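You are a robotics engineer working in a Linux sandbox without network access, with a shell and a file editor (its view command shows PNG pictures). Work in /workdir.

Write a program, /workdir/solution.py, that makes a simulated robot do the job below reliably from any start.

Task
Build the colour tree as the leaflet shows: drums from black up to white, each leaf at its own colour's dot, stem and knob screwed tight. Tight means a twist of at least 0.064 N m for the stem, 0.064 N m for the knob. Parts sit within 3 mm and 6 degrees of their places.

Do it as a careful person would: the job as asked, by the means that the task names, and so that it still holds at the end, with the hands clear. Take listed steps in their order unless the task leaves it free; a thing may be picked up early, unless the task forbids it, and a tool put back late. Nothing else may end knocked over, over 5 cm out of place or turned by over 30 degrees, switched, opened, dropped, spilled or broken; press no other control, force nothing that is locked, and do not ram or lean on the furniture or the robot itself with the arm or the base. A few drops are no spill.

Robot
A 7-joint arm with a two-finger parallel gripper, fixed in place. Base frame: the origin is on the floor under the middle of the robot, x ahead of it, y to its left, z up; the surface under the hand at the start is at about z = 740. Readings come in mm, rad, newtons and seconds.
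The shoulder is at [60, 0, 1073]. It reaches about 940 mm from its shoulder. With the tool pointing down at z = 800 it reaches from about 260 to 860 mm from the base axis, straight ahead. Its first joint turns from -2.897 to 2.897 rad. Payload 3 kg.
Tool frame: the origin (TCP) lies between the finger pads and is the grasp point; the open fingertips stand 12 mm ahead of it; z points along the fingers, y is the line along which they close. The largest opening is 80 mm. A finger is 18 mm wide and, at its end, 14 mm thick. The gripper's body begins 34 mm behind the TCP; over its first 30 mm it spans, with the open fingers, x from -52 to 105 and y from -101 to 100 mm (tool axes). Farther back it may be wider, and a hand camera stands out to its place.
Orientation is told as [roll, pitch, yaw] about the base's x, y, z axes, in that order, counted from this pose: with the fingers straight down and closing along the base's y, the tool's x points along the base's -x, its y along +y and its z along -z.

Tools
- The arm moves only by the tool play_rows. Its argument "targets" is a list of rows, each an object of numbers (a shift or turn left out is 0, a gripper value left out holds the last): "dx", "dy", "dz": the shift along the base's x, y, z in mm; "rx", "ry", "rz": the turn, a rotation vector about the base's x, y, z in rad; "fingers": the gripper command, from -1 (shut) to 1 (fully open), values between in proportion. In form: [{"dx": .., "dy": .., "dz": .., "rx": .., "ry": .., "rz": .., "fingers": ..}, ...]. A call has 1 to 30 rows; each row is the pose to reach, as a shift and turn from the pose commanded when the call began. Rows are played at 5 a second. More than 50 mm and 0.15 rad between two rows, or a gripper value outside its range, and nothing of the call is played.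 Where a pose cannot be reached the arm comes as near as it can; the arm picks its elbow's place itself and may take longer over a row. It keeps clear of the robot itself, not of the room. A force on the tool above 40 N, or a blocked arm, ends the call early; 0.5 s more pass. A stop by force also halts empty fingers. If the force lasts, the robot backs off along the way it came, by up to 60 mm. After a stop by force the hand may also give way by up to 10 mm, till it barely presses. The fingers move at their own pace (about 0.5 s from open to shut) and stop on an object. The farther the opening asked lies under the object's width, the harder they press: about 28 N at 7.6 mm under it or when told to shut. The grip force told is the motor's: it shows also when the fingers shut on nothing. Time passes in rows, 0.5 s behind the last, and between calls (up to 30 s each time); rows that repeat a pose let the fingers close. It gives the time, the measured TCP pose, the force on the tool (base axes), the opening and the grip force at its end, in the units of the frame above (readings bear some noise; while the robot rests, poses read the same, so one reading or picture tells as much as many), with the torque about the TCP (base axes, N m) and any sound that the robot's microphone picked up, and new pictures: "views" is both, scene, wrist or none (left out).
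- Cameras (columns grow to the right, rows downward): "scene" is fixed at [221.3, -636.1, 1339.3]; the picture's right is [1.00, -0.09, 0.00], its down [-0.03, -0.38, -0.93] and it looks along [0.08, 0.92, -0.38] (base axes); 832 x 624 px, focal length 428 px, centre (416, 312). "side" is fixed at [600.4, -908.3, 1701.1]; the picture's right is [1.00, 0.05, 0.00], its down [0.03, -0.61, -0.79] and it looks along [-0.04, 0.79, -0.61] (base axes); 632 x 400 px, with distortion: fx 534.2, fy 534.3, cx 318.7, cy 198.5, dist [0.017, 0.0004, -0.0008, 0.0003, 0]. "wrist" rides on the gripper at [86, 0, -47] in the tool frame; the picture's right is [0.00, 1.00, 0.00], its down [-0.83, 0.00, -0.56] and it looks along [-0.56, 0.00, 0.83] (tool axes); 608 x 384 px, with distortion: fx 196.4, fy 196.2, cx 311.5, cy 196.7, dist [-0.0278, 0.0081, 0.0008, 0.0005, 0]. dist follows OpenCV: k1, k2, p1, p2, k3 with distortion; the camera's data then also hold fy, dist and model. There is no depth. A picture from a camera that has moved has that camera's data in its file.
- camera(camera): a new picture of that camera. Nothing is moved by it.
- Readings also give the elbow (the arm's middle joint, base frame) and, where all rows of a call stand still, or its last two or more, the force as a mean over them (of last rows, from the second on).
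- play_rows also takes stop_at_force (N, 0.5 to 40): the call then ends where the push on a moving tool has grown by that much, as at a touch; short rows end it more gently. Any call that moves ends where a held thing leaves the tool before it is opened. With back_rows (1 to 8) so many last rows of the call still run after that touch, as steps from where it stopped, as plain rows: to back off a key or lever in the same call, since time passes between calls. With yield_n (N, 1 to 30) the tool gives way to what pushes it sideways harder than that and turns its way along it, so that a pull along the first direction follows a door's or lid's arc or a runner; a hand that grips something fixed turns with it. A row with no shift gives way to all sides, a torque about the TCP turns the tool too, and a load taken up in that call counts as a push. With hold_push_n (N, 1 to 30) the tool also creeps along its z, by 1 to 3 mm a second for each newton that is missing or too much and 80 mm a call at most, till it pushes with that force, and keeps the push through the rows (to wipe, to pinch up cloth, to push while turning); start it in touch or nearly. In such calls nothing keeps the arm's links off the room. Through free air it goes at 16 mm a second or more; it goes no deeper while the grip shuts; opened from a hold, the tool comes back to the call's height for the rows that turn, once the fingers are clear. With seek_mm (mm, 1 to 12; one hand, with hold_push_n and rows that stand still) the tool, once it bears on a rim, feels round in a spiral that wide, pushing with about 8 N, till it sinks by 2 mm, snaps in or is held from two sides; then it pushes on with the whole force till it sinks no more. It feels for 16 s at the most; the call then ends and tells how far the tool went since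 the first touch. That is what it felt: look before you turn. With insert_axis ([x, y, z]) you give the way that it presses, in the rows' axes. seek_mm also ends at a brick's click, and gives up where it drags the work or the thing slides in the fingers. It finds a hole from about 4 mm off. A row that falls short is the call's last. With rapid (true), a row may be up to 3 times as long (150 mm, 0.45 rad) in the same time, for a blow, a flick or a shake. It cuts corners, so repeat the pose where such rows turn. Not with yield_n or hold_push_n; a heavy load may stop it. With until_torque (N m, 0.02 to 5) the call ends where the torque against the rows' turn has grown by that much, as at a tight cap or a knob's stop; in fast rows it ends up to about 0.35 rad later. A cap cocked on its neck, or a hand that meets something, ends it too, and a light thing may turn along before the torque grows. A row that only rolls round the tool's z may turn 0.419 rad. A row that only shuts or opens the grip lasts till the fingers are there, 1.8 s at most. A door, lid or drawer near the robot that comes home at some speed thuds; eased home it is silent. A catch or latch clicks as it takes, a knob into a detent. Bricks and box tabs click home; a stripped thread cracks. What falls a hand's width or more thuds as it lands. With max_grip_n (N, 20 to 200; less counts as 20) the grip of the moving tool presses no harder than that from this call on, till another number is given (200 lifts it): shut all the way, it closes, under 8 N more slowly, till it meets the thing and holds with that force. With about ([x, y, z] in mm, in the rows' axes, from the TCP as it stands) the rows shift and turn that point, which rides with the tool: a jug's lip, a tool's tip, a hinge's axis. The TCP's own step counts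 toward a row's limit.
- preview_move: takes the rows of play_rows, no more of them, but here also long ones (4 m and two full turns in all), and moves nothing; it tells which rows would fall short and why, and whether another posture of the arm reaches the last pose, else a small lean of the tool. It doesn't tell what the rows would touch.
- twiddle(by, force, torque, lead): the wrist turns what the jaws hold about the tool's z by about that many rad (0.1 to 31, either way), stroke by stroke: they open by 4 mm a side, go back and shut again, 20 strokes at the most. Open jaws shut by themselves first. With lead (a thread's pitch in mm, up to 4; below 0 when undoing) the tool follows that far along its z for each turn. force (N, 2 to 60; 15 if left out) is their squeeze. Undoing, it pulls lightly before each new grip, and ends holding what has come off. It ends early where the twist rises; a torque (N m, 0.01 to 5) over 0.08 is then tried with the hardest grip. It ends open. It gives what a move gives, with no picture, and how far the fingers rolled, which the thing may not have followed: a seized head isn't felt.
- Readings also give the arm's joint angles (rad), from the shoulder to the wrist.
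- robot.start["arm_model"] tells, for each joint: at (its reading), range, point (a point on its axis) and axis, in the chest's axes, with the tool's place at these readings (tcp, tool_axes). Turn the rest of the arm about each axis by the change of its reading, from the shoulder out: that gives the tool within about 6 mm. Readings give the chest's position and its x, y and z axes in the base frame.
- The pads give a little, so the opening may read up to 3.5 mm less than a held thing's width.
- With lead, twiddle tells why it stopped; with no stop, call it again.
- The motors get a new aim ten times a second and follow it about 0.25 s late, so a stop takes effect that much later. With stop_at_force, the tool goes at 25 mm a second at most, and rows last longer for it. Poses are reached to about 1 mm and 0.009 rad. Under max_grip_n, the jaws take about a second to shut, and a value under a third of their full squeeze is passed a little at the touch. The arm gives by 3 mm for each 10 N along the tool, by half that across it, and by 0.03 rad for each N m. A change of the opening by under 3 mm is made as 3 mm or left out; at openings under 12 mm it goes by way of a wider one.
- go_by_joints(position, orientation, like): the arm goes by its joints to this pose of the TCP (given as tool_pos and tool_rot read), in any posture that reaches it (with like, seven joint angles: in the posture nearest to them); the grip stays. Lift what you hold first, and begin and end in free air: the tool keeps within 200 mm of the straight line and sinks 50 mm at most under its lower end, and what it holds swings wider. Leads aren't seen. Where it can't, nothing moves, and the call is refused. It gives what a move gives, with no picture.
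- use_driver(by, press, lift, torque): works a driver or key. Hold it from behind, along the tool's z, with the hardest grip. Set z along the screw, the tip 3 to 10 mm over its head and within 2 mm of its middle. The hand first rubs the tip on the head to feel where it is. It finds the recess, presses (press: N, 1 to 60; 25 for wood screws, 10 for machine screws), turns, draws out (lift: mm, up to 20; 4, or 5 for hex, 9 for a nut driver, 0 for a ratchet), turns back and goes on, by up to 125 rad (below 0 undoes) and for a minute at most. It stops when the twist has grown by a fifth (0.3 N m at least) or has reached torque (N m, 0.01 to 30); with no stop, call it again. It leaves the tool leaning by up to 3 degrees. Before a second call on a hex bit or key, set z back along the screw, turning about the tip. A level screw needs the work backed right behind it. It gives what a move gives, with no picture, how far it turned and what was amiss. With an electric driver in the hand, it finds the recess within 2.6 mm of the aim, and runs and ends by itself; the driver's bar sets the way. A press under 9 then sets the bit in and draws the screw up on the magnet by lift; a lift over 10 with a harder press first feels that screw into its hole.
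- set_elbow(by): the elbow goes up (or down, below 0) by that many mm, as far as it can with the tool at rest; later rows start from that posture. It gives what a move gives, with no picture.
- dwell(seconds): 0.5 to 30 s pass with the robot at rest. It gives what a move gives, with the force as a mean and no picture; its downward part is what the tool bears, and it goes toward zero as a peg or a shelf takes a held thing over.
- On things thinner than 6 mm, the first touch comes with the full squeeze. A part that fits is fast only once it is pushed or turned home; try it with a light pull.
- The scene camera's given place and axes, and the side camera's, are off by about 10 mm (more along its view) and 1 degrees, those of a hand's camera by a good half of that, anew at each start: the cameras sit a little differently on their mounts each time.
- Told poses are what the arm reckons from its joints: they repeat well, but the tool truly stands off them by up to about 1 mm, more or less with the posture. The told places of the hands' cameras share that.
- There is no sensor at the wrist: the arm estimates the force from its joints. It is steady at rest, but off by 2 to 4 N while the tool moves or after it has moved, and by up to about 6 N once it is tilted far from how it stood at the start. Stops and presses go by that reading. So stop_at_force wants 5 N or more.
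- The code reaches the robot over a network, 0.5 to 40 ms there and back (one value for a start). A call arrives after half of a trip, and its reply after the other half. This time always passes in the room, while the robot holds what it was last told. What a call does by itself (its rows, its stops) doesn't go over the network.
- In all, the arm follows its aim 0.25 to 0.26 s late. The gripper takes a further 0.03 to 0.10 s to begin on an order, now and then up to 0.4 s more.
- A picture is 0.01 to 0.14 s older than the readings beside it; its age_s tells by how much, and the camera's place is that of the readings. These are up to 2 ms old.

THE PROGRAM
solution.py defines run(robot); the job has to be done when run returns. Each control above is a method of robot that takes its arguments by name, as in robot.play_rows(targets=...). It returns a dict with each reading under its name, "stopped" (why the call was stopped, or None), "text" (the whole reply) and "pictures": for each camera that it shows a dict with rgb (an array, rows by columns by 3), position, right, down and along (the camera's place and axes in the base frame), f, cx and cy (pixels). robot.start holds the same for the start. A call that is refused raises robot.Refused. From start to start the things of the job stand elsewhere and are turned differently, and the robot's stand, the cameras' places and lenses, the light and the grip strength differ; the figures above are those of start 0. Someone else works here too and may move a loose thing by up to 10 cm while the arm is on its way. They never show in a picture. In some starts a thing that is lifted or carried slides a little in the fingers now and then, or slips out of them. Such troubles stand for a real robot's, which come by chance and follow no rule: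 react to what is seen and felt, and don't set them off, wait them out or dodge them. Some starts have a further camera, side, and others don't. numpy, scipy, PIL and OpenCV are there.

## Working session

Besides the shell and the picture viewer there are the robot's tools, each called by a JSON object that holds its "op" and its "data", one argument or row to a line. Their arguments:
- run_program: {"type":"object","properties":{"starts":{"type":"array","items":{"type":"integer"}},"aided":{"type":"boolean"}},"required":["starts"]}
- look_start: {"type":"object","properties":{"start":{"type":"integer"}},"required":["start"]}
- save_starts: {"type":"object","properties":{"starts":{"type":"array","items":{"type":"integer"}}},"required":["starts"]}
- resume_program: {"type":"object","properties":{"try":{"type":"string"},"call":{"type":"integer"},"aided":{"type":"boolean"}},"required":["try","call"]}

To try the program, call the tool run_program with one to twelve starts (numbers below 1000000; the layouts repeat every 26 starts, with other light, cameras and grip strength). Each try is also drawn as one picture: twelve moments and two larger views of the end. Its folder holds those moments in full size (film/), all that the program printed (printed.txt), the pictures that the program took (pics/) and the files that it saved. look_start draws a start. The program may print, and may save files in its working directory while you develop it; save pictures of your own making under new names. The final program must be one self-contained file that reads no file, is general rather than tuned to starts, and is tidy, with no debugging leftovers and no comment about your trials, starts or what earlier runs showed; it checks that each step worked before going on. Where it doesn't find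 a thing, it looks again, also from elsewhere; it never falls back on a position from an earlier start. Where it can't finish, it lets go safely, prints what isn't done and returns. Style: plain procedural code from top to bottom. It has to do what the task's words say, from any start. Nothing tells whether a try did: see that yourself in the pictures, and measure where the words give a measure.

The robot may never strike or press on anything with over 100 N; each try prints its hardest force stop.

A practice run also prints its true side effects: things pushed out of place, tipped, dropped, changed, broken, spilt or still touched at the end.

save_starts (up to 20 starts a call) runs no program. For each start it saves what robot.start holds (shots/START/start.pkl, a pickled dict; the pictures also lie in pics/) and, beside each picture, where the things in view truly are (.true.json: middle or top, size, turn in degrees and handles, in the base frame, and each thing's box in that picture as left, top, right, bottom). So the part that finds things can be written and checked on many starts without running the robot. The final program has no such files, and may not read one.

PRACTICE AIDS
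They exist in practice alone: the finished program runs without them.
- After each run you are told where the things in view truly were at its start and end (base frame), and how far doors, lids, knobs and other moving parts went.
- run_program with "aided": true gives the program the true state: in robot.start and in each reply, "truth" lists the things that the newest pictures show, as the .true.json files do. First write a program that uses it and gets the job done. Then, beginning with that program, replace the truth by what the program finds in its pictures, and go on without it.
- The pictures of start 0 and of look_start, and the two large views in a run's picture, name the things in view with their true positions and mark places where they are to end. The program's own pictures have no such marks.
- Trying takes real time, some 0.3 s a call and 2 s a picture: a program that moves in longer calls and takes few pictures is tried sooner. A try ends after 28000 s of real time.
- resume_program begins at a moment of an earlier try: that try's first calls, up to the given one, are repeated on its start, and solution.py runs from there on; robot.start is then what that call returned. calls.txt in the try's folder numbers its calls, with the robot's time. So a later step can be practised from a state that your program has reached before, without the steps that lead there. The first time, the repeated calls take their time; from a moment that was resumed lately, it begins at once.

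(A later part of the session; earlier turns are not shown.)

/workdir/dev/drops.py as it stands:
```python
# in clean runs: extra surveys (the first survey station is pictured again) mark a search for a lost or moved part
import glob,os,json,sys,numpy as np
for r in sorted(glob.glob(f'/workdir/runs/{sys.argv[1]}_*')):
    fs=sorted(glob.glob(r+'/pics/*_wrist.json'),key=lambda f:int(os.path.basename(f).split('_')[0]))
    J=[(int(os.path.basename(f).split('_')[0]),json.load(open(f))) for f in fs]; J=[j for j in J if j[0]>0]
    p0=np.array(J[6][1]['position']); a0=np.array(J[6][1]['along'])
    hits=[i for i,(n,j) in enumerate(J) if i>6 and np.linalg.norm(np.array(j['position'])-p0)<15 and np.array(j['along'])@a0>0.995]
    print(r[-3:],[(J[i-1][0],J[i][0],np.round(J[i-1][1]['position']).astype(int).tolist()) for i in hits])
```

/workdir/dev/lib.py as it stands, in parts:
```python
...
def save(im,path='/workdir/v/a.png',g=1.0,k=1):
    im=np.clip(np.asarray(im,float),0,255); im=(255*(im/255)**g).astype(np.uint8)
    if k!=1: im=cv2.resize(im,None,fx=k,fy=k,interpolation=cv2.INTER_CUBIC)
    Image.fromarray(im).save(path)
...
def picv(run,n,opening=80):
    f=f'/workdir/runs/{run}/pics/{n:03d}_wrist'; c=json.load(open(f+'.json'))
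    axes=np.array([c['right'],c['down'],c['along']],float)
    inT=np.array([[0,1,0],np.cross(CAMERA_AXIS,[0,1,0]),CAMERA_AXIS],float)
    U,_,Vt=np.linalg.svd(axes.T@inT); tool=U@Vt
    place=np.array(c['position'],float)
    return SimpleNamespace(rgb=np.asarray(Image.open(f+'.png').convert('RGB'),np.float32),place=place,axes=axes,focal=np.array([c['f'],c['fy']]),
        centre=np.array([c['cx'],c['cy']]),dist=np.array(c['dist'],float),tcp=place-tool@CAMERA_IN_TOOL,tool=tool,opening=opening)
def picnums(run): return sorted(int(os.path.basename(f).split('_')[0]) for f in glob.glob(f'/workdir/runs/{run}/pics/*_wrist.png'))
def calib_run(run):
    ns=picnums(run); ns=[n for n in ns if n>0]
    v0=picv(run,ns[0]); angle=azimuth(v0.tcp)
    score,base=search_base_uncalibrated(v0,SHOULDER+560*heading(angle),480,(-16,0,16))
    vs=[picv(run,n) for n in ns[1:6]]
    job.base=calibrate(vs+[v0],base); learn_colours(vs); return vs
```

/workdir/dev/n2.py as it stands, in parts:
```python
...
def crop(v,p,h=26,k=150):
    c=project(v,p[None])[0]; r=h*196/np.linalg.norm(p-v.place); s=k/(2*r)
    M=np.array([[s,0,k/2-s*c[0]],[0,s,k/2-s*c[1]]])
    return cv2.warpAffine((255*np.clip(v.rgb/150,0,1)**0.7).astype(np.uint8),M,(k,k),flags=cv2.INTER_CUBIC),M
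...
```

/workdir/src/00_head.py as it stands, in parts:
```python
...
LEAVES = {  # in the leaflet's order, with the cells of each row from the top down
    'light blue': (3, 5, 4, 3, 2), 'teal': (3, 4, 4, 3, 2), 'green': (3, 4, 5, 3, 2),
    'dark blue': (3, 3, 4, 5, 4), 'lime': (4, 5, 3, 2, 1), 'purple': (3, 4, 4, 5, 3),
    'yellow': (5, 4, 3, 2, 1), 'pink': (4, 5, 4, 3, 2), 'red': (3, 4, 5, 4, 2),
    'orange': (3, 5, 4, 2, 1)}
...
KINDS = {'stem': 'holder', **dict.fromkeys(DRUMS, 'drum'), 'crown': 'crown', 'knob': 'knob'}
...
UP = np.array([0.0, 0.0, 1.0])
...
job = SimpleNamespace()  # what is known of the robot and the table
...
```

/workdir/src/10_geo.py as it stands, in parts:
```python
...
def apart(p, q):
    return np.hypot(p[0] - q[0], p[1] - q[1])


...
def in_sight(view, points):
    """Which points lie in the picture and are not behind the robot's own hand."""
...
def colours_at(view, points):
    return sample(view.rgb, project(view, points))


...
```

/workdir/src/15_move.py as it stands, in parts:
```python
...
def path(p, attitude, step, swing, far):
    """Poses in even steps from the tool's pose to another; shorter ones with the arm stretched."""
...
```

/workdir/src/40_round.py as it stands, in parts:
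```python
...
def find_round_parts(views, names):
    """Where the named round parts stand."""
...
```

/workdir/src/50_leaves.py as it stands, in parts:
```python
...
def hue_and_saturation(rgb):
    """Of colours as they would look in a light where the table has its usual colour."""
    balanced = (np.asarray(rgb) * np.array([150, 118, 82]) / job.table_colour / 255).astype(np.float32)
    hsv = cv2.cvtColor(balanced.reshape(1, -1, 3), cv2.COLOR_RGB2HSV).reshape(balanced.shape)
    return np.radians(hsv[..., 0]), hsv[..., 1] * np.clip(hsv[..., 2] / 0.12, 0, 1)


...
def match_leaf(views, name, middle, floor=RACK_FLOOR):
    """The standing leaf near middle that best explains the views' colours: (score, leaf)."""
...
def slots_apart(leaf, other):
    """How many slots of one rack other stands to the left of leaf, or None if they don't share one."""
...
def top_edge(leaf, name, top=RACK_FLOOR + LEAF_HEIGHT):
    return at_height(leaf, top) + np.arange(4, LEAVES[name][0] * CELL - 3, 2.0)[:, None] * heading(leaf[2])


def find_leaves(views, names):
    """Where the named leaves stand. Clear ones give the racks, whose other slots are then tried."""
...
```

View /workdir/v/a.png

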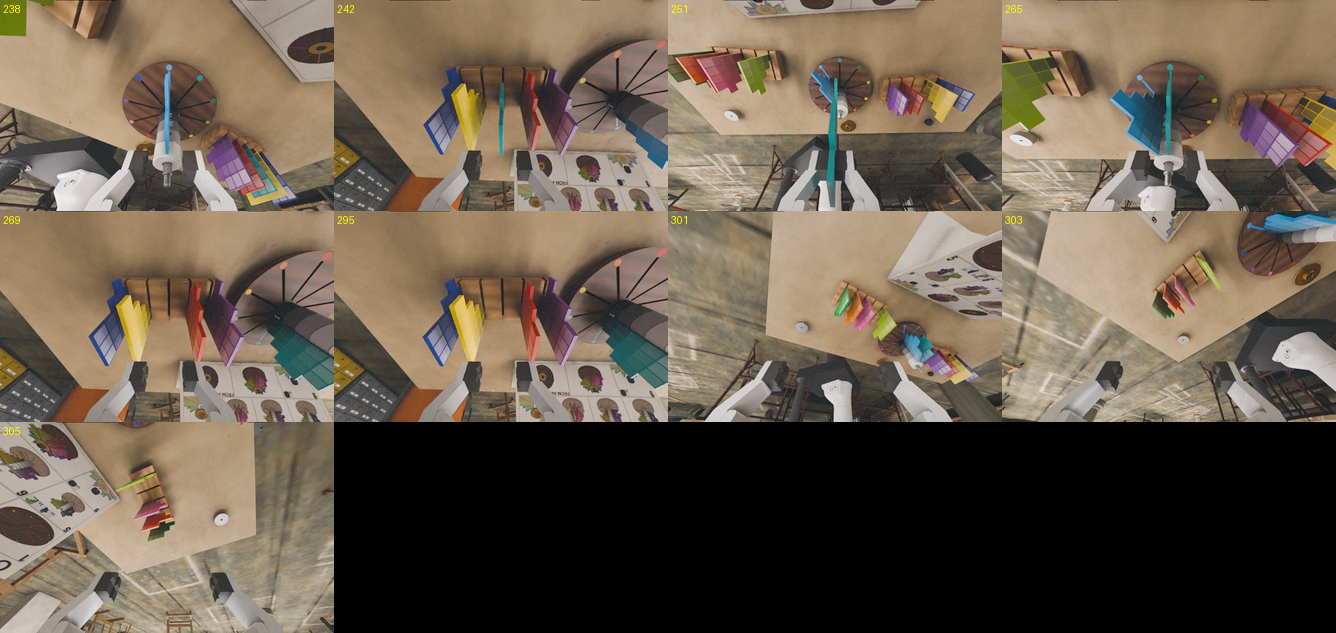

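```bash
cd /workdir && sed -n '/^def hue_and_saturation/,/^def leaf_pose/p' src/50_leaves.py; cat > dev/k4.py <<'E'
exec(open('/workdir/dev/lib.py').read())
r='062_start146'; vs=calib_run(r); ns=[n for n in picnums(r) if n>0]
views=vs+[picv(r,ns[0])]+[picv(r,n) for n in ns[6:15]]
print(job.hues)
print(find_leaves(views,list(LEAVES)))
E
python3 dev/k4.py
```

```text
def hue_and_saturation(rgb):
    """Of colours as they would look in a light where the table has its usual colour."""
    balanced = (np.asarray(rgb) * np.array([150, 118, 82]) / job.table_colour / 255).astype(np.float32)
    hsv = cv2.cvtColor(balanced.reshape(1, -1, 3), cv2.COLOR_RGB2HSV).reshape(balanced.shape)
    return np.radians(hsv[..., 0]), hsv[..., 1] * np.clip(hsv[..., 2] / 0.12, 0, 1)


def likeness(name, hue, saturation, wood=0.44):
    """How much colours look like the leaf of that name, from 0 to 1. Hues within wood of the table's must be vivid."""
    to_others = np.array([wrap(other - job.hues[name]) for key, other in job.hues.items() if key != name])
    off = wrap(hue - job.hues[name])
    gap = np.where(off > 0, to_others[to_others > 0].min(), -to_others[to_others < 0].max())
    least = 0.15 + 0.42 * np.exp(-(wrap(hue - 0.53) / wood) ** 2)
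    return np.exp(-(off / (0.5 * gap)) ** 4) * np.clip((saturation - least) / 0.15, 0, 1)


def colour_volume(views, points, names):
    """For each name, the share of the views in which each point has that leaf's colour."""
    total, count = np.zeros((len(names),) + points.shape[:-1], np.float32), 0.0
    for view in views:
        distance = np.linalg.norm(points - view.place, axis=-1)
        seen = in_sight(view, points) * np.minimum(1, (300 / distance) ** 2)
        hue, saturation = hue_and_saturation(colours_at(view, points))
        total += [likeness(name, hue, saturation) * seen for name in names]
        count = count + seen
    return total / (count + 0.2 * len(views))


def match_leaf(views, name, middle, floor=RACK_FLOOR):
    """The standing leaf near middle that best explains the views' colours: (score, leaf)."""
    step, widths = 2.0, np.array(LEAVES[name][:1] + LEAVES[name][:4]) * CELL
    depths = np.array([1, 12, 36, 60, 84])
    weights = np.array([4.0, 1.0, 1.0, 0.7, 0.4])
    grid = level_grid(at_height(middle, floor + LEAF_HEIGHT), 90, step)
    volume = colour_volume(views, grid - depths[:, None, None, None] * UP, [name])[0]
    offsets = level_grid(np.zeros(3), 60, step)
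    best = (-1.0, None)
    for angle in np.arange(120) * np.pi / 60:
        along, across = offsets @ heading(angle) + 40, offsets @ heading(angle + np.pi / 2)
        score = 0
        for layer, width, weight in zip(volume, widths, weights):
            on = np.exp(-(across / 2) ** 2) * np.clip(np.minimum(along, width - along) / 2 + 0.5, 0, 1)
            near = (np.abs(across) < 9) & (along > -14) & (along < width + 14)
            kernel = on / on.sum() - 0.7 * near / near.sum()
            score = score + weight * cv2.filter2D(layer, -1, kernel.astype(np.float32), borderType=cv2.BORDER_CONSTANT)
        peak = np.unravel_index(score.argmax(), score.shape)
        if score[peak] > best[0]:
            best = (score[peak], np.array([*(grid[peak] - 40 * heading(angle))[:2], angle]))
    return best[0] / weights.sum(), best[1]


def slots_apart(leaf, other):
    """How many slots of one rack other stands to the left of leaf, or None if they don't share one."""
    shift = at_height(other, 0) - at_height(leaf, 0)
    along, across = shift @ heading(leaf[2]), shift @ heading(leaf[2] + np.pi / 2)
    count = int(round(across / RACK_PITCH))
    parallel = abs(wrap(other[2] - leaf[2])) < 0.14 and abs(along) < 7 + 0.07 * abs(across)
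    return count if parallel and abs(across - count * RACK_PITCH) < 5 and abs(count) < 5 else None


def rack_slot(rack, number):
    """The pose of a leaf in that slot of a rack, which is given as the pose of its slot 0."""
    return np.array([*(rack[:2] + number * RACK_PITCH * heading(rack[2] + np.pi / 2)[:2]), rack[2]])


def top_edge(leaf, name, top=RACK_FLOOR + LEAF_HEIGHT):
    return at_height(leaf, top) + np.arange(4, LEAVES[name][0] * CELL - 3, 2.0)[:, None] * heading(leaf[2])


def find_leaves(views, names):
    """Where the named leaves stand. Clear ones give the racks, whose other slots are then tried."""
    grid = level_grid(at_height(job.base, RACK_FLOOR + LEAF_HEIGHT), 560, 4.0)
    volumes = colour_volume(views, grid - np.array([2, 30])[:, None, None, None] * UP, names).mean(1)
    loose = {}
    for name, volume in zip(names, volumes):
        volume = blurred(volume, 3) - 0.7 * blurred(volume, 9)
        peaks = (volume == cv2.dilate(volume, np.ones((25, 25)))) & (volume >= 0.6 * volume.max())
        likely = grid[peaks][np.argsort(-volume[peaks])[:2]]
        loose[name] = max((match_leaf(views, name, p) for p in likely), key=lambda match: match[0])
    found, free = {}, []
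    for seed in sorted(loose, key=lambda name: -loose[name][0]):
        if seed in found:
            continue
        numbers = {name: slots_apart(loose[seed][1], loose[name][1]) for name in loose if name not in found}
        numbers = {name: k for name, k in numbers.items() if k or name == seed}
        if len(numbers) < 2:
            continue

        def misfit(rack):
            errors = np.array([rack_slot(rack, k) - loose[name][1] for name, k in numbers.items()])
            return np.r_[errors[:, :2].ravel(), 50 * wrap(errors[:, 2])]

        rack = least_squares(misfit, loose[seed][1]).x
        found.update({name: rack_slot(rack, k) for name, k in numbers.items()})
        free += [rack_slot(rack, k) for k in range(max(numbers.values()) - 4, min(numbers.values()) + 5)
                 if k not in numbers.values()]
    for name in [name for name in names if name not in found]:
        options = free + [loose[name][1]]
        scores = [colour_volume(views, top_edge(leaf, name) - UP, [name]).mean() for leaf in options]
        crowded = any(apart(grip_point(loose[name][1]), grip_point(leaf)) < 30 for leaf in found.values())
        scores[-1] *= 0 if crowded else 0.4 if free else 1
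        trace('leaf', name, np.array(scores))
        if max(scores) > 0.03:
            found[name] = options[int(np.argmax(scores))]
    return found


# A leaf's full pose is (corner, axes): the outer lower corner of its foot, and as columns the
# ways toward its stepped edge, through its thickness and toward its top.

def leaf_pose(leaf, floor, tilt=0.0):
calibration [488.08  345.502   0.158   5.779  -3.008   2.919  -0.002  -0.001  -0.003   0.764] 0.049 [10, 10, 10, 10, 10, 10]
{'green': np.float32(2.1044307), 'teal': np.float32(3.1855087), 'light blue': np.float32(3.6233497), 'dark blue': np.float32(3.9671352), 'purple': np.float32(4.804215), 'pink': np.float32(5.8961797), 'red': np.float32(0.11708743), 'orange': np.float32(0.4070803), 'yellow': np.float32(0.78646475), 'lime': np.float32(1.2295599)}
leaf green [0.36 0.   0.  ]
{'light blue': array([407.981, 595.158,   3.859]), 'lime': array([432.971, 566.532,   3.859]), 'pink': array([382.99 , 623.785,   3.859]), 'orange': array([358.   , 652.411,   3.859]), 'teal': array([680.527, 199.9  ,   3.992]), 'dark blue': array([737.632, 149.75 ,   3.992]), 'purple': array([623.421, 250.05 ,   3.992]), 'yellow': array([709.079, 174.825,   3.992]), 'red': array([651.974, 224.975,   3.992]), 'green': array([333.01 , 681.038,   3.859])}
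```

```bash
cd /workdir && cat > /tmp/e.py <<'E'
import sys; sys.path.insert(0,'/workdir/dev'); from ed import *
sub('src/50_leaves.py','''    found, free = {}, []
    for seed in sorted(loose, key=lambda name: -loose[name][0]):
        if seed in found:
            continue
        numbers = {name: slots_apart(loose[seed][1], loose[name][1]) for name in loose if name not in found}
        numbers = {name: k for name, k in numbers.items() if k or name == seed}
''','''    found, free, rising = {}, [], sorted(loose, key=lambda name: loose[name][0])
    for seed in reversed(rising):
        if seed in found:
            continue
        clearest = {slots_apart(loose[seed][1], loose[name][1]): name for name in rising if name not in found}
        numbers = {name: k for k, name in clearest.items() if k is not None}
''')
sub('src/50_leaves.py','''    found, free, rising''','''    trace('loose leaves', {n: (round(float(s), 3), np.round(l[:2]).tolist()) for n, (s, l) in loose.items() if n in ('green', 'teal')}, max(loose, key=lambda n: loose[n][0]))
    found, free, rising''')
E
python3 /tmp/e.py; cat > dev/k4.py <<'E'
exec(open('/workdir/dev/lib.py').read())
from multiprocessing import Pool
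out=[]
def trace(*a):
    if a[0] in('leaf',): out.append((a[1],np.round(a[2],2).tolist()))
    if a[0]=='loose leaves' and apart(a[1]['green'][1],a[1]['teal'][1])<30: out.append(a[1:])
def one(r):
    out.clear()
    try: vs=calib_run(r)
    except Exception as e: return r[-3:],'nocal'
    ns=[n for n in picnums(r) if n>0]
    views=vs+[picv(r,ns[0])]+[picv(r,n) for n in ns[6:15]]
    f=find_leaves(views,list(LEAVES)); ok=len(f)==10
    for rack in (('green','orange','pink','light blue','lime'),('purple','red','teal','yellow','dark blue')):
        ok=ok and [slots_apart(f[rack[0]],f[n]) for n in rack]==[0,1,2,3,4]
    job.parts={}; job.lights={}; job.done=[]
    p=find_round_parts(views,list(KINDS))
    return r[-3:],ok,len(p),list(out)
rs=sorted(r for r in os.listdir('/workdir/runs') if r[:3] in sys.argv[1:])
with Pool(4) as P:
    for x in P.imap(one,rs): print(*x)
E
nproc; timeout 570 python3 dev/k4.py 056 060 062 | cut -c1-230
```

```text
2
```

```bash
cd /workdir && pkill -f k4.py; python3 - <<'E'
s=open('dev/k4.py').read()
s=s.replace("with Pool(4) as P:\n    for x in P.imap(one,rs): print(*x)","for r in rs: print(*one(r),flush=True)")
open('dev/k4.py','w').write(s)
E
export OMP_NUM_THREADS=1 OPENBLAS_NUM_THREADS=1; (timeout 560 python3 dev/k4.py 062 056 > /tmp/k4a.txt 2>&1 &  timeout 560 python3 dev/k4.py 060 > /tmp/k4b.txt 2>&1; wait); cat /tmp/k4a.txt /tmp/k4b.txt | cut -c1-230
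```

```text
125 True 8 []
126 True 8 []
127 True 8 []
128 True 8 []
129 True 8 []
130 True 8 []
131 True 8 []
132 True 8 []
133 True 8 []
134 True 8 []
145 True 8 []
146 True 8 [('green', [0.36, 0.0, 0.0])]
147 True 8 []
148 True 8 []
149 True 8 []
150 True 8 []
151 True 8 []
152 True 8 []
135 True 8 [('orange', [0.3, 0.13])]
136 True 8 []
137 True 8 [('orange', [0.12, 0.08])]
138 True 8 []
139 True 8 []
140 True 8 []
141 True 8 []
142 True 8 []
143 True 8 []
144 True 8 []
```

```bash
cd /workdir && cat > dev/k5.py <<'E'
exec(open('/workdir/dev/lib.py').read())
r='062_start146'; vs=calib_run(r); ns=[n for n in picnums(r) if n>0]
views=vs+[picv(r,ns[0])]+[picv(r,n) for n in ns[6:15]]
for name in ('green','teal'):
    for p in ((345,650),(660,176)): print(name,p,match_leaf(views,name,np.array([*p,0.])))
print(find_leaves(views,list(LEAVES))['green'])
teal=np.array([680.527, 199.9  ,   3.992]); green=np.array([333.01 , 681.038,   3.859])
for l in (teal,green):
    for v in views:
        pts=top_edge(l,'teal')-6*UP
        if in_sight(v,pts).all(): print(np.round(np.median(hue_and_saturation(colours_at(v,pts)),1),2),end=' ')
    print()
E
python3 dev/k5.py
```

```text
calibration [488.08  345.502   0.158   5.779  -3.008   2.919  -0.002  -0.001  -0.003   0.764] 0.049 [10, 10, 10, 10, 10, 10]
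green (345, 650) (np.float64(0.173725829016549), array([334.086, 681.173,   3.822]))
green (660, 176) (np.float64(0.08893618695907513), array([679.511, 196.361,   4.084]))
teal (345, 650) (np.float64(0.14775813290666803), array([408.726, 592.765,   3.875]))
teal (660, 176) (np.float64(0.30072232738007554), array([680.765, 199.726,   3.979]))
loose leaves {'teal': (0.299, [681.0, 201.0]), 'green': (0.092, [392.0, 539.0])} lime
leaf green [0.36 0.   0.  ]
[333.01  681.038   3.859]
[3.18 0.4 ] [3.17 0.33] [3.19 0.74] [2.78 0.47] [2.74 0.45] [3.17 0.5 ] 
[1.01 0.43] [1.   0.46] [1.16 0.46] [1.94 0.51] [1.99 0.57] [1.2  0.43] 
```

```bash
cd /workdir && cat > dev/k5.py <<'E'
exec(open('/workdir/dev/lib.py').read())
r='062_start146'; vs=calib_run(r); ns=[n for n in picnums(r) if n>0]
views=vs+[picv(r,ns[0])]+[picv(r,n) for n in ns[6:15]]
real=match_leaf
def match_leaf(views,name,p): return real(views,name,np.array([660,176,0.]) if name=='green' else p)
print(find_leaves(views,list(LEAVES))['green'])
E
python3 dev/k5.py; python3 mkclean.py && python3 -m py_compile solution.py && cp solution.py dev/clean_v4.py && diff dev/clean_v3.py solution.py; grep -nE "trace|debug|pickle|open\(|truth|import os|TODO|brief|dump" solution.py; grep -n "#" solution.py | grep -v "# ----" | cut -c1-150 | sed 's/.*#/#/' | head -60; md5sum solution.py
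```

```text
calibration [488.08  345.502   0.158   5.779  -3.008   2.919  -0.002  -0.001  -0.003   0.764] 0.049 [10, 10, 10, 10, 10, 10]
loose leaves {'teal': (0.299, [681.0, 201.0]), 'green': (0.089, [680.0, 196.0])} lime
leaf green [0.36 0.   0.  ]
[333.01  681.038   3.859]
unused globals: ['run']
unused in fit_stem {'name'}
unused in fit_knob {'name'}
job stored only: set() loaded only: set()
long: []
blank runs: 0 trailing: 0 lines 2271
844,845c844,845
<     found, free = {}, []
<     for seed in sorted(loose, key=lambda name: -loose[name][0]):
---
>     found, free, rising = {}, [], sorted(loose, key=lambda name: loose[name][0])
>     for seed in reversed(rising):
848,849c848,849
<         numbers = {name: slots_apart(loose[seed][1], loose[name][1]) for name in loose if name not in found}
<         numbers = {name: k for name, k in numbers.items() if k or name == seed}
---
>         clearest = {slots_apart(loose[seed][1], loose[name][1]): name for name in rising if name not in found}
>         numbers = {name: k for k, name in clearest.items() if k is not None}
# counter-clockwise round the base, with their usual look
# in the leaflet's order, with the cells of each row from the top down
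# half the stem's length; how high its foot stands in the holder
# where the pads pinch a thin rod, in the tool's frame
# along the stem and across it, then a step outward across and along
# outlines of the round parts as (radius, height); the stem stands in a holder
# edges on top
# radius, length
# radius, height over its middle
# logs of green and blue to red, against the table's
# height, width
# from a leaf's foot, and from its straight edge
# the tool's axes in a leaf's frame
# an opening that keeps a leaf upright without holding it
# a flat leaf's top beyond the table's edge, and its lift from there
# N m; turns from the first thread to tight
# a part's way over a rim that it bears on, as (sideways, up, tilt)
# balls (x, out, z, radius)
# balls (x, y, z, radius)
# heights that clear the tree, and also the leaflet
# at which a round part may be gripped
# of the arm's reach, which is kept in hand
# what is known of the robot and the table
# being dark, this leaf takes on the most of the table's warm light
# A standing leaf is (x, y, angle): its straight edge and the way its stepped edge faces.
# A leaf's full pose is (corner, axes): the outer lower corner of its foot, and as columns the
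# ways toward its stepped edge, through its thickness and toward its top.
# with their sides hidden they look a little too far off
# each touch may have swung it
# it is held aslant or has slid, and is taken anew
# Its pose is the middle of its bulk and its axis.
# from above, only its hole tells that it stands upside down
# Its pose is its middle and its axis, in one row.
# A grip is the tool's pose in the leaf's frame, with the width that the fingers shut on.
# at a glance it looks alike whichever way it lies
0cfdeb15d291c0bab1120faad8aac184  solution.py
```

{"op": "run_program", "data": {
  "starts": [155,156,157,158,159,160,161,162,163,164]
}}

```text
start 155: the program ran to its end; ended at 1220 s after 610 calls; force stops 0; side effects: none; picture: runs/063_start155/film.png
truly, at the start (base frame, mm): red colour leaf middle [665.0, -335.0, 813.0], turned -171.0 degrees; orange colour leaf middle [609.0, 140.0, 813.0], turned 150.0 degrees; yellow colour leaf middle [677.0, -410.0, 813.0], turned -171.0 degrees; lime colour leaf middle [552.0, 41.0, 813.0], turned 150.0 degrees; green colour leaf middle [628.0, 173.0, 813.0], turned 150.0 degrees; teal colour leaf middle [679.0, -371.0, 813.0], turned -171.0 degrees; light blue colour leaf middle [571.0, 74.0, 813.0], turned 150.0 degrees; dark blue colour leaf middle [683.0, -447.0, 813.0], turned -171.0 degrees; purple colour leaf middle [659.0, -297.0, 813.0], turned -171.0 degrees; pink colour leaf middle [590.0, 107.0, 813.0], turned 150.0 degrees; black drum middle [500.0, -389.0, 752.0], turned -153.0 degrees; dark grey drum middle [412.0, -9.0, 752.0], turned -174.0 degrees; mid grey drum middle [474.0, 270.0, 752.0], turned 4.0 degrees; pale grey drum middle [569.0, -305.0, 752.0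], turned -40.0 degrees; white drum middle [414.0, 114.0, 752.0], turned 108.0 degrees; crown disc middle [416.0, -375.0, 747.0], turned 92.0 degrees
truly, at the end (base frame, mm): red colour leaf middle [523.0, -149.0, 817.0], turned 179.0 degrees; orange colour leaf middle [534.0, -188.0, 817.0], turned -145.0 degrees; yellow colour leaf middle [567.0, -211.0, 817.0], turned -109.0 degrees; lime colour leaf middle [607.0, -212.0, 817.0], turned -73.0 degrees; green colour leaf middle [639.0, -189.0, 817.0], turned -37.0 degrees; teal colour leaf middle [643.0, -151.0, 817.0], turned -1.0 degrees; light blue colour leaf middle [640.0, -113.0, 817.0], turned 35.0 degrees; dark blue colour leaf middle [608.0, -89.0, 817.0], turned 71.0 degrees; purple colour leaf middle [569.0, -88.0, 817.0], turned 107.0 degrees; pink colour leaf middle [536.0, -111.0, 817.0], turned 143.0 degrees; black drum middle [588.0, -150.0, 776.0], turned -128.0 degrees; dark grey drum middle [587.0, -150.0, 800.0], turned 171.0 degrees; mid grey drum middle [588.0, -150.0, 824.0], turned -45.0 degrees; pale grey drum middle [588.0, -151.0, 848.0], turned 6.0 degrees; white drum middle [587.0, -150.0, 871.0], turned 75.0 degrees; crown disc middle [588.0, -150.0, 890.0], turned 109.0 degrees
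The colour tree is built.

start 156: the program ran to its end; ended at 1188 s after 575 calls; force stops 0; side effects: none; picture: runs/063_start156/film.png
truly, at the start (base frame, mm): red colour leaf middle [773.0, 121.0, 813.0], turned -143.0 degrees; orange colour leaf middle [426.0, 558.0, 813.0], turned -152.0 degrees; yellow colour leaf middle [819.0, 60.0, 813.0], turned -143.0 degrees; lime colour leaf middle [480.0, 458.0, 813.0], turned -152.0 degrees; green colour leaf middle [408.0, 592.0, 813.0], turned -152.0 degrees; teal colour leaf middle [803.0, 95.0, 813.0], turned -143.0 degrees; light blue colour leaf middle [462.0, 491.0, 813.0], turned -152.0 degrees; dark blue colour leaf middle [842.0, 30.0, 813.0], turned -143.0 degrees; purple colour leaf middle [750.0, 151.0, 813.0], turned -143.0 degrees; pink colour leaf middle [444.0, 525.0, 813.0], turned -152.0 degrees; black drum middle [708.0, 22.0, 752.0], turned 30.0 degrees; dark grey drum middle [358.0, 266.0, 752.0], turned 98.0 degrees; mid grey drum middle [198.0, 544.0, 752.0], turned 73.0 degrees; pale grey drum middle [604.0, 108.0, 752.0], turned -38.0 degrees; white drum middle [214.0, 369.0, 752.0], turned -86.0 degrees; crown disc middle [930.0, -105.0, 747.0], turned 153.0 degrees
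truly, at the end (base frame, mm): red colour leaf middle [512.0, 229.0, 817.0], turned -135.0 degrees; orange colour leaf middle [548.0, 211.0, 817.0], turned -99.0 degrees; yellow colour leaf middle [588.0, 217.0, 817.0], turned -63.0 degrees; lime colour leaf middle [616.0, 245.0, 817.0], turned -27.0 degrees; green colour leaf middle [623.0, 285.0, 817.0], turned 9.0 degrees; teal colour leaf middle [599.0, 316.0, 817.0], turned 45.0 degrees; light blue colour leaf middle [569.0, 340.0, 817.0], turned 81.0 degrees; dark blue colour leaf middle [529.0, 334.0, 817.0], turned 117.0 degrees; purple colour leaf middle [500.0, 305.0, 817.0], turned 153.0 degrees; pink colour leaf middle [494.0, 265.0, 817.0], turned -171.0 degrees; black drum middle [558.0, 276.0, 776.0], turned 56.0 degrees; dark grey drum middle [558.0, 276.0, 800.0], turned 86.0 degrees; mid grey drum middle [558.0, 276.0, 824.0], turned 25.0 degrees; pale grey drum middle [558.0, 276.0, 848.0], turned -21.0 degrees; white drum middle [558.0, 276.0, 871.0], turned -125.0 degrees; crown disc middle [558.0, 276.0, 890.0], turned 24.0 degrees
The colour tree is built.

start 157: the program ran to its end; ended at 1233 s after 623 calls; force stops 0; side effects: none; picture: runs/063_start157/film.png
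truly, at the start (base frame, mm): red colour leaf middle [751.0, 128.0, 813.0], turned -120.0 degrees; orange colour leaf middle [463.0, 595.0, 813.0], turned -137.0 degrees; yellow colour leaf middle [816.0, 90.0, 813.0], turned -120.0 degrees; lime colour leaf middle [541.0, 512.0, 813.0], turned -137.0 degrees; green colour leaf middle [437.0, 623.0, 813.0], turned -137.0 degrees; teal colour leaf middle [788.0, 116.0, 813.0], turned -120.0 degrees; light blue colour leaf middle [515.0, 539.0, 813.0], turned -137.0 degrees; dark blue colour leaf middle [849.0, 70.0, 813.0], turned -120.0 degrees; purple colour leaf middle [718.0, 147.0, 813.0], turned -120.0 degrees; pink colour leaf middle [489.0, 567.0, 813.0], turned -137.0 degrees; black drum middle [670.0, 61.0, 752.0], turned -51.0 degrees; dark grey drum middle [416.0, 413.0, 752.0], turned -11.0 degrees; mid grey drum middle [295.0, 448.0, 752.0], turned 116.0 degrees; pale grey drum middle [589.0, 16.0, 752.0], turned 132.0 degrees; white drum middle [308.0, 307.0, 752.0], turned -84.0 degrees; crown disc middle [500.0, 154.0, 747.0], turned 136.0 degrees
truly, at the end (base frame, mm): red colour leaf middle [546.0, 265.0, 817.0], turned -131.0 degrees; orange colour leaf middle [583.0, 250.0, 817.0], turned -94.0 degrees; yellow colour leaf middle [622.0, 258.0, 817.0], turned -58.0 degrees; lime colour leaf middle [648.0, 289.0, 817.0], turned -23.0 degrees; green colour leaf middle [651.0, 329.0, 817.0], turned 14.0 degrees; teal colour leaf middle [625.0, 357.0, 817.0], turned 50.0 degrees; light blue colour leaf middle [593.0, 379.0, 817.0], turned 86.0 degrees; dark blue colour leaf middle [555.0, 369.0, 817.0], turned 122.0 degrees; purple colour leaf middle [528.0, 339.0, 817.0], turned 158.0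 degrees; pink colour leaf middle [525.0, 299.0, 817.0], turned -167.0 degrees; black drum middle [588.0, 314.0, 776.0], turned -19.0 degrees; dark grey drum middle [588.0, 315.0, 800.0], turned -30.0 degrees; mid grey drum middle [588.0, 314.0, 824.0], turned 85.0 degrees; pale grey drum middle [589.0, 314.0, 848.0], turned 161.0 degrees; white drum middle [588.0, 314.0, 871.0], turned -104.0 degrees; crown disc middle [588.0, 314.0, 890.0], turned 147.0 degrees
The colour tree is built.

start 158: the program ran to its end; ended at 1341 s after 632 calls; force stops 0; side effects: none; picture: runs/063_start158/film.png
truly, at the start (base frame, mm): red colour leaf middle [716.0, 222.0, 813.0], turned -150.0 degrees; orange colour leaf middle [262.0, 461.0, 813.0], turned -133.0 degrees; yellow colour leaf middle [754.0, 156.0, 813.0], turned -150.0 degrees; lime colour leaf middle [346.0, 383.0, 813.0], turned -133.0 degrees; green colour leaf middle [234.0, 487.0, 813.0], turned -133.0 degrees; teal colour leaf middle [742.0, 193.0, 813.0], turned -150.0 degrees; light blue colour leaf middle [318.0, 409.0, 813.0], turned -133.0 degrees; dark blue colour leaf middle [773.0, 123.0, 813.0], turned -150.0 degrees; purple colour leaf middle [697.0, 254.0, 813.0], turned -150.0 degrees; pink colour leaf middle [290.0, 435.0, 813.0], turned -133.0 degrees; black drum middle [511.0, 37.0, 752.0], turned -38.0 degrees; dark grey drum middle [321.0, 177.0, 752.0], turned 140.0 degrees; mid grey drum middle [117.0, 377.0, 752.0], turned -70.0 degrees; pale grey drum middle [631.0, 122.0, 752.0], turned -35.0 degrees; white drum middle [236.0, 348.0, 752.0], turned -178.0 degrees; crown disc middle [798.0, -126.0, 747.0], turned 60.0 degrees
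truly, at the end (base frame, mm): red colour leaf middle [440.0, 230.0, 817.0], turned -136.0 degrees; orange colour leaf middle [475.0, 211.0, 817.0], turned -100.0 degrees; yellow colour leaf middle [515.0, 216.0, 817.0], turned -64.0 degrees; lime colour leaf middle [544.0, 245.0, 817.0], turned -28.0 degrees; green colour leaf middle [550.0, 284.0, 817.0], turned 8.0 degrees; teal colour leaf middle [527.0, 314.0, 817.0], turned 44.0 degrees; light blue colour leaf middle [497.0, 338.0, 817.0], turned 80.0 degrees; dark blue colour leaf middle [458.0, 332.0, 817.0], turned 116.0 degrees; purple colour leaf middle [429.0, 305.0, 817.0], turned 152.0 degrees; pink colour leaf middle [423.0, 266.0, 817.0], turned -172.0 degrees; black drum middle [487.0, 275.0, 776.0], turned -10.0 degrees; dark grey drum middle [487.0, 275.0, 800.0], turned 138.0 degrees; mid grey drum middle [487.0, 275.0, 824.0], turned -119.0 degrees; pale grey drum middle [487.0, 275.0, 848.0], turned -15.0 degrees; white drum middle [487.0, 275.0, 871.0], turned -177.0 degrees; crown disc middle [487.0, 276.0, 890.0], turned 110.0 degrees
The colour tree is built.

start 159: the program ran to its end; ended at 1208 s after 586 calls; force stops 0; side effects: none; picture: runs/063_start159/film.png
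truly, at the start (base frame, mm): red colour leaf middle [738.0, 218.0, 813.0], turned -168.0 degrees; orange colour leaf middle [325.0, 528.0, 813.0], turned -145.0 degrees; yellow colour leaf middle [754.0, 143.0, 813.0], turned -168.0 degrees; lime colour leaf middle [390.0, 434.0, 813.0], turned -145.0 degrees; green colour leaf middle [303.0, 559.0, 813.0], turned -145.0 degrees; teal colour leaf middle [754.0, 182.0, 813.0], turned -168.0 degrees; light blue colour leaf middle [368.0, 465.0, 813.0], turned -145.0 degrees; dark blue colour leaf middle [761.0, 106.0, 813.0], turned -168.0 degrees; purple colour leaf middle [731.0, 255.0, 813.0], turned -168.0 degrees; pink colour leaf middle [347.0, 496.0, 813.0], turned -145.0 degrees; black drum middle [680.0, 56.0, 752.0], turned 91.0 degrees; dark grey drum middle [360.0, 264.0, 752.0], turned -29.0 degrees; mid grey drum middle [132.0, 454.0, 752.0], turned 118.0 degrees; pale grey drum middle [549.0, 35.0, 752.0], turned -178.0 degrees; white drum middle [296.0, 375.0, 752.0], turned -100.0 degrees; crown disc middle [782.0, -124.0, 747.0], turned 23.0 degrees
truly, at the end (base frame, mm): red colour leaf middle [477.0, 266.0, 817.0], turned -136.0 degrees; orange colour leaf middle [513.0, 247.0, 817.0], turned -100.0 degrees; yellow colour leaf middle [553.0, 252.0, 817.0], turned -64.0 degrees; lime colour leaf middle [581.0, 280.0, 817.0], turned -28.0 degrees; green colour leaf middle [588.0, 320.0, 817.0], turned 8.0 degrees; teal colour leaf middle [565.0, 350.0, 817.0], turned 44.0 degrees; light blue colour leaf middle [535.0, 375.0, 817.0], turned 80.0 degrees; dark blue colour leaf middle [495.0, 369.0, 817.0], turned 116.0 degrees; purple colour leaf middle [466.0, 341.0, 817.0], turned 152.0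 degrees; pink colour leaf middle [460.0, 302.0, 817.0], turned -172.0 degrees; black drum middle [524.0, 311.0, 776.0], turned 134.0 degrees; dark grey drum middle [524.0, 311.0, 800.0], turned -35.0 degrees; mid grey drum middle [523.0, 311.0, 824.0], turned 71.0 degrees; pale grey drum middle [524.0, 310.0, 848.0], turned -149.0 degrees; white drum middle [524.0, 311.0, 871.0], turned -118.0 degrees; crown disc middle [524.0, 311.0, 890.0], turned 66.0 degrees
The colour tree is built.

start 160: the program ran to its end; ended at 1303 s after 625 calls; force stops 0; side effects: none; picture: runs/063_start160/film.png
truly, at the start (base frame, mm): red colour leaf middle [703.0, 142.0, 813.0], turned -118.0 degrees; orange colour leaf middle [355.0, 472.0, 813.0], turned -141.0 degrees; yellow colour leaf middle [770.0, 107.0, 813.0], turned -117.0 degrees; lime colour leaf middle [427.0, 384.0, 813.0], turned -141.0 degrees; green colour leaf middle [331.0, 502.0, 813.0], turned -141.0 degrees; teal colour leaf middle [741.0, 132.0, 813.0], turned -118.0 degrees; light blue colour leaf middle [403.0, 413.0, 813.0], turned -141.0 degrees; dark blue colour leaf middle [804.0, 89.0, 813.0], turned -118.0 degrees; purple colour leaf middle [669.0, 159.0, 813.0], turned -118.0 degrees; pink colour leaf middle [379.0, 443.0, 813.0], turned -141.0 degrees; black drum middle [550.0, -26.0, 752.0], turned -173.0 degrees; dark grey drum middle [290.0, 326.0, 752.0], turned -131.0 degrees; mid grey drum middle [225.0, 350.0, 752.0], turned -33.0 degrees; pale grey drum middle [474.0, 28.0, 752.0], turned -138.0 degrees; white drum middle [317.0, 178.0, 752.0], turned 76.0 degrees; crown disc middle [681.0, -156.0, 747.0], turned -158.0 degrees
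truly, at the end (base frame, mm): red colour leaf middle [476.0, 194.0, 817.0], turned -135.0 degrees; orange colour leaf middle [512.0, 177.0, 817.0], turned -100.0 degrees; yellow colour leaf middle [552.0, 182.0, 817.0], turned -63.0 degrees; lime colour leaf middle [580.0, 210.0, 817.0], turned -28.0 degrees; green colour leaf middle [587.0, 250.0, 817.0], turned 9.0 degrees; teal colour leaf middle [563.0, 279.0, 817.0], turned 44.0 degrees; light blue colour leaf middle [533.0, 303.0, 817.0], turned 80.0 degrees; dark blue colour leaf middle [494.0, 298.0, 817.0], turned 116.0 degrees; purple colour leaf middle [465.0, 270.0, 817.0], turned 153.0 degrees; pink colour leaf middle [459.0, 230.0, 817.0], turned -172.0 degrees; black drum middle [522.0, 240.0, 776.0], turned -142.0 degrees; dark grey drum middle [523.0, 240.0, 800.0], turned -121.0 degrees; mid grey drum middle [523.0, 240.0, 824.0], turned 7.0 degrees; pale grey drum middle [522.0, 240.0, 848.0], turned -114.0 degrees; white drum middle [522.0, 240.0, 871.0], turned 68.0 degrees; crown disc middle [522.0, 240.0, 890.0], turned -116.0 degrees
The colour tree is built.

start 161: the program ran to its end; ended at 1263 s after 610 calls; force stops 0; side effects: none; picture: runs/063_start161/film.png
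truly, at the start (base frame, mm): red colour leaf middle [731.0, 231.0, 813.0], turned -162.0 degrees; orange colour leaf middle [407.0, 591.0, 813.0], turned -160.0 degrees; yellow colour leaf middle [754.0, 159.0, 813.0], turned -162.0 degrees; lime colour leaf middle [447.0, 484.0, 813.0], turned -160.0 degrees; green colour leaf middle [394.0, 626.0, 813.0], turned -160.0 degrees; teal colour leaf middle [750.0, 197.0, 813.0], turned -162.0 degrees; light blue colour leaf middle [434.0, 520.0, 813.0], turned -160.0 degrees; dark blue colour leaf middle [765.0, 122.0, 813.0], turned -162.0 degrees; purple colour leaf middle [719.0, 267.0, 813.0], turned -162.0 degrees; pink colour leaf middle [421.0, 555.0, 813.0], turned -160.0 degrees; black drum middle [626.0, 60.0, 752.0], turned 68.0 degrees; dark grey drum middle [394.0, 257.0, 752.0], turned -56.0 degrees; mid grey drum middle [185.0, 457.0, 752.0], turned -148.0 degrees; pale grey drum middle [489.0, 159.0, 752.0], turned -176.0 degrees; white drum middle [316.0, 384.0, 752.0], turned -127.0 degrees; crown disc middle [705.0, -39.0, 747.0], turned 4.0 degrees
truly, at the end (base frame, mm): red colour leaf middle [513.0, 300.0, 817.0], turned -136.0 degrees; orange colour leaf middle [548.0, 282.0, 817.0], turned -100.0 degrees; yellow colour leaf middle [588.0, 286.0, 817.0], turned -64.0 degrees; lime colour leaf middle [617.0, 314.0, 817.0], turned -28.0 degrees; green colour leaf middle [624.0, 354.0, 817.0], turned 8.0 degrees; teal colour leaf middle [600.0, 384.0, 817.0], turned 44.0 degrees; light blue colour leaf middle [571.0, 409.0, 817.0], turned 80.0 degrees; dark blue colour leaf middle [531.0, 403.0, 817.0], turned 116.0 degrees; purple colour leaf middle [502.0, 376.0, 817.0], turned 152.0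 degrees; pink colour leaf middle [495.0, 336.0, 817.0], turned -172.0 degrees; black drum middle [559.0, 345.0, 776.0], turned 96.0 degrees; dark grey drum middle [560.0, 344.0, 800.0], turned -58.0 degrees; mid grey drum middle [560.0, 345.0, 824.0], turned 171.0 degrees; pale grey drum middle [560.0, 345.0, 848.0], turned -159.0 degrees; white drum middle [559.0, 345.0, 871.0], turned -133.0 degrees; crown disc middle [559.0, 345.0, 890.0], turned 42.0 degrees
The colour tree is built.

start 162: the program ran to its end; ended at 1405 s after 708 calls; force stops 0; side effects: none; picture: runs/063_start162/film.png
truly, at the start (base frame, mm): red colour leaf middle [750.0, 237.0, 813.0], turned -123.0 degrees; orange colour leaf middle [406.0, 584.0, 813.0], turned -141.0 degrees; yellow colour leaf middle [814.0, 196.0, 813.0], turned -123.0 degrees; lime colour leaf middle [477.0, 495.0, 813.0], turned -141.0 degrees; green colour leaf middle [382.0, 613.0, 813.0], turned -141.0 degrees; teal colour leaf middle [787.0, 223.0, 813.0], turned -123.0 degrees; light blue colour leaf middle [454.0, 524.0, 813.0], turned -141.0 degrees; dark blue colour leaf middle [846.0, 175.0, 813.0], turned -123.0 degrees; purple colour leaf middle [718.0, 258.0, 813.0], turned -123.0 degrees; pink colour leaf middle [430.0, 554.0, 813.0], turned -141.0 degrees; black drum middle [624.0, 142.0, 752.0], turned 66.0 degrees; dark grey drum middle [255.0, 422.0, 752.0], turned 113.0 degrees; mid grey drum middle [163.0, 502.0, 752.0], turned -40.0 degrees; pale grey drum middle [471.0, 196.0, 752.0], turned -37.0 degrees; white drum middle [283.0, 493.0, 752.0], turned 105.0 degrees; crown disc middle [727.0, 95.0, 747.0], turned 176.0 degrees
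truly, at the end (base frame, mm): red colour leaf middle [511.0, 297.0, 817.0], turned -133.0 degrees; orange colour leaf middle [547.0, 281.0, 817.0], turned -97.0 degrees; yellow colour leaf middle [587.0, 289.0, 817.0], turned -61.0 degrees; lime colour leaf middle [613.0, 319.0, 817.0], turned -25.0 degrees; green colour leaf middle [618.0, 358.0, 817.0], turned 11.0 degrees; teal colour leaf middle [593.0, 387.0, 817.0], turned 47.0 degrees; light blue colour leaf middle [562.0, 410.0, 817.0], turned 83.0 degrees; dark blue colour leaf middle [523.0, 402.0, 817.0], turned 120.0 degrees; purple colour leaf middle [495.0, 373.0, 817.0], turned 156.0 degrees; pink colour leaf middle [491.0, 333.0, 817.0], turned -168.0 degrees; black drum middle [555.0, 346.0, 776.0], turned 96.0 degrees; dark grey drum middle [555.0, 346.0, 800.0], turned 83.0 degrees; mid grey drum middle [555.0, 346.0, 824.0], turned -84.0 degrees; pale grey drum middle [554.0, 346.0, 848.0], turned -28.0 degrees; white drum middle [555.0, 345.0, 871.0], turned 75.0 degrees; crown disc middle [555.0, 345.0, 890.0], turned -157.0 degrees
The colour tree is built.

start 163: the program ran to its end; ended at 1355 s after 683 calls; force stops 0; side effects: none; picture: runs/063_start163/film.png
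truly, at the start (base frame, mm): red colour leaf middle [786.0, 225.0, 813.0], turned -138.0 degrees; orange colour leaf middle [438.0, 682.0, 813.0], turned -148.0 degrees; yellow colour leaf middle [836.0, 168.0, 813.0], turned -138.0 degrees; lime colour leaf middle [498.0, 585.0, 813.0], turned -148.0 degrees; green colour leaf middle [418.0, 714.0, 813.0], turned -148.0 degrees; teal colour leaf middle [817.0, 202.0, 813.0], turned -138.0 degrees; light blue colour leaf middle [478.0, 618.0, 813.0], turned -148.0 degrees; dark blue colour leaf middle [862.0, 140.0, 813.0], turned -138.0 degrees; purple colour leaf middle [761.0, 254.0, 813.0], turned -138.0 degrees; pink colour leaf middle [458.0, 650.0, 813.0], turned -148.0 degrees; black drum middle [644.0, 101.0, 752.0], turned 104.0 degrees; dark grey drum middle [407.0, 312.0, 752.0], turned -163.0 degrees; mid grey drum middle [214.0, 617.0, 752.0], turned -115.0 degrees; pale grey drum middle [689.0, 195.0, 752.0], turned 3.0 degrees; white drum middle [388.0, 515.0, 752.0], turned -13.0 degrees; crown disc middle [760.0, 70.0, 747.0], turned -162.0 degrees
truly, at the end (base frame, mm): red colour leaf middle [547.0, 336.0, 817.0], turned -135.0 degrees; orange colour leaf middle [583.0, 318.0, 817.0], turned -99.0 degrees; yellow colour leaf middle [623.0, 324.0, 817.0], turned -63.0 degrees; lime colour leaf middle [652.0, 352.0, 817.0], turned -27.0 degrees; green colour leaf middle [658.0, 392.0, 817.0], turned 9.0 degrees; teal colour leaf middle [633.0, 422.0, 817.0], turned 45.0 degrees; light blue colour leaf middle [604.0, 447.0, 817.0], turned 81.0 degrees; dark blue colour leaf middle [564.0, 440.0, 817.0], turned 117.0 degrees; purple colour leaf middle [536.0, 411.0, 817.0], turned 153.0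 degrees; pink colour leaf middle [529.0, 372.0, 817.0], turned -171.0 degrees; black drum middle [593.0, 382.0, 776.0], turned 126.0 degrees; dark grey drum middle [593.0, 382.0, 800.0], turned -168.0 degrees; mid grey drum middle [593.0, 382.0, 824.0], turned -160.0 degrees; pale grey drum middle [594.0, 382.0, 848.0], turned 66.0 degrees; white drum middle [594.0, 382.0, 871.0], turned -35.0 degrees; crown disc middle [594.0, 382.0, 890.0], turned -132.0 degrees
The colour tree is built.

start 164: the program ran to its end; ended at 1400 s after 675 calls; force stops 0; side effects: none; picture: runs/063_start164/film.png
truly, at the start (base frame, mm): red colour leaf middle [830.0, 170.0, 813.0], turned -150.0 degrees; orange colour leaf middle [482.0, 554.0, 813.0], turned -132.0 degrees; yellow colour leaf middle [868.0, 105.0, 813.0], turned -150.0 degrees; lime colour leaf middle [567.0, 477.0, 813.0], turned -132.0 degrees; green colour leaf middle [454.0, 579.0, 813.0], turned -132.0 degrees; teal colour leaf middle [857.0, 142.0, 813.0], turned -150.0 degrees; light blue colour leaf middle [539.0, 503.0, 813.0], turned -132.0 degrees; dark blue colour leaf middle [887.0, 72.0, 813.0], turned -150.0 degrees; purple colour leaf middle [811.0, 203.0, 813.0], turned -150.0 degrees; pink colour leaf middle [511.0, 528.0, 813.0], turned -132.0 degrees; black drum middle [731.0, 68.0, 752.0], turned 55.0 degrees; dark grey drum middle [440.0, 300.0, 752.0], turned 58.0 degrees; mid grey drum middle [480.0, 371.0, 752.0], turned 108.0 degrees; pale grey drum middle [604.0, 133.0, 752.0], turned 170.0 degrees; white drum middle [380.0, 465.0, 752.0], turned -73.0 degrees; crown disc middle [801.0, -60.0, 747.0], turned -159.0 degrees
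truly, at the end (base frame, mm): red colour leaf middle [616.0, 264.0, 817.0], turned -135.0 degrees; orange colour leaf middle [653.0, 246.0, 817.0], turned -99.0 degrees; yellow colour leaf middle [692.0, 252.0, 817.0], turned -63.0 degrees; lime colour leaf middle [721.0, 281.0, 817.0], turned -27.0 degrees; green colour leaf middle [727.0, 321.0, 817.0], turned 9.0 degrees; teal colour leaf middle [703.0, 351.0, 817.0], turned 45.0 degrees; light blue colour leaf middle [673.0, 375.0, 817.0], turned 81.0 degrees; dark blue colour leaf middle [633.0, 369.0, 817.0], turned 117.0 degrees; purple colour leaf middle [604.0, 340.0, 817.0], turned 153.0 degrees; pink colour leaf middle [599.0, 300.0, 817.0], turned -171.0 degrees; black drum middle [663.0, 310.0, 776.0], turned 63.0 degrees; dark grey drum middle [663.0, 311.0, 800.0], turned 49.0 degrees; mid grey drum middle [662.0, 310.0, 824.0], turned 94.0 degrees; pale grey drum middle [662.0, 311.0, 848.0], turned -176.0 degrees; white drum middle [662.0, 311.0, 871.0], turned -101.0 degrees; crown disc middle [662.0, 310.0, 890.0], turned -129.0 degrees
The colour tree is built.
```

```bash
cd /workdir && md5sum solution.py runs/063_start155/solution.py && python3 dev/drops.py 063 && python3 - <<'E'
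import glob,os,json,numpy as np
from PIL import Image, ImageDraw
rs=sorted(glob.glob('runs/063_*')); n=lambda f:int(os.path.basename(f).split('_')[0])
S=Image.new('RGB',(5*220,2*242))
for i,r in enumerate(rs):
    fs=sorted(glob.glob(r+'/pics/*_wrist.png'),key=n)
    im=Image.open(fs[-1]).convert('RGB').crop((190,110,440,384)).resize((220,242),Image.LANCZOS).point(lambda v:255*(v/255)**0.65)
    ImageDraw.Draw(im).text((3,3),r[-3:],fill=(255,255,0)); S.paste(im,((i%5)*220,(i//5)*242))
    calls=[l.split() for l in open(r+'/calls.txt')]
    print(r[-3:],[round(float(c[1])-float(p[1])) for p,c in zip(calls,calls[1:]) if c[-1]=='twiddle'])
S.save('v/b.png')
E
```

```text
0cfdeb15d291c0bab1120faad8aac184  solution.py
0cfdeb15d291c0bab1120faad8aac184  runs/063_start155/solution.py
155 []
156 []
157 []
158 [(547, 551, [714, -144, 839])]
159 []
160 [(151, 154, [221, 265, 1002])]
161 [(188, 191, [299, 300, 838])]
162 [(656, 666, [715, -97, 838])]
163 []
164 [(78, 82, [654, 28, 838])]
155 [59, 41, 64, 63, 36]
156 [59, 41, 64, 62, 34]
157 [68, 30, 62, 61, 33]
158 [61, 42, 66, 63, 37]
159 [61, 41, 63, 62, 35]
160 [59, 43, 63, 61, 34]
161 [59, 41, 62, 61, 34]
162 [60, 41, 63, 61, 34]
163 [69, 31, 63, 61, 34]
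164 [58, 41, 64, 62, 34]
```

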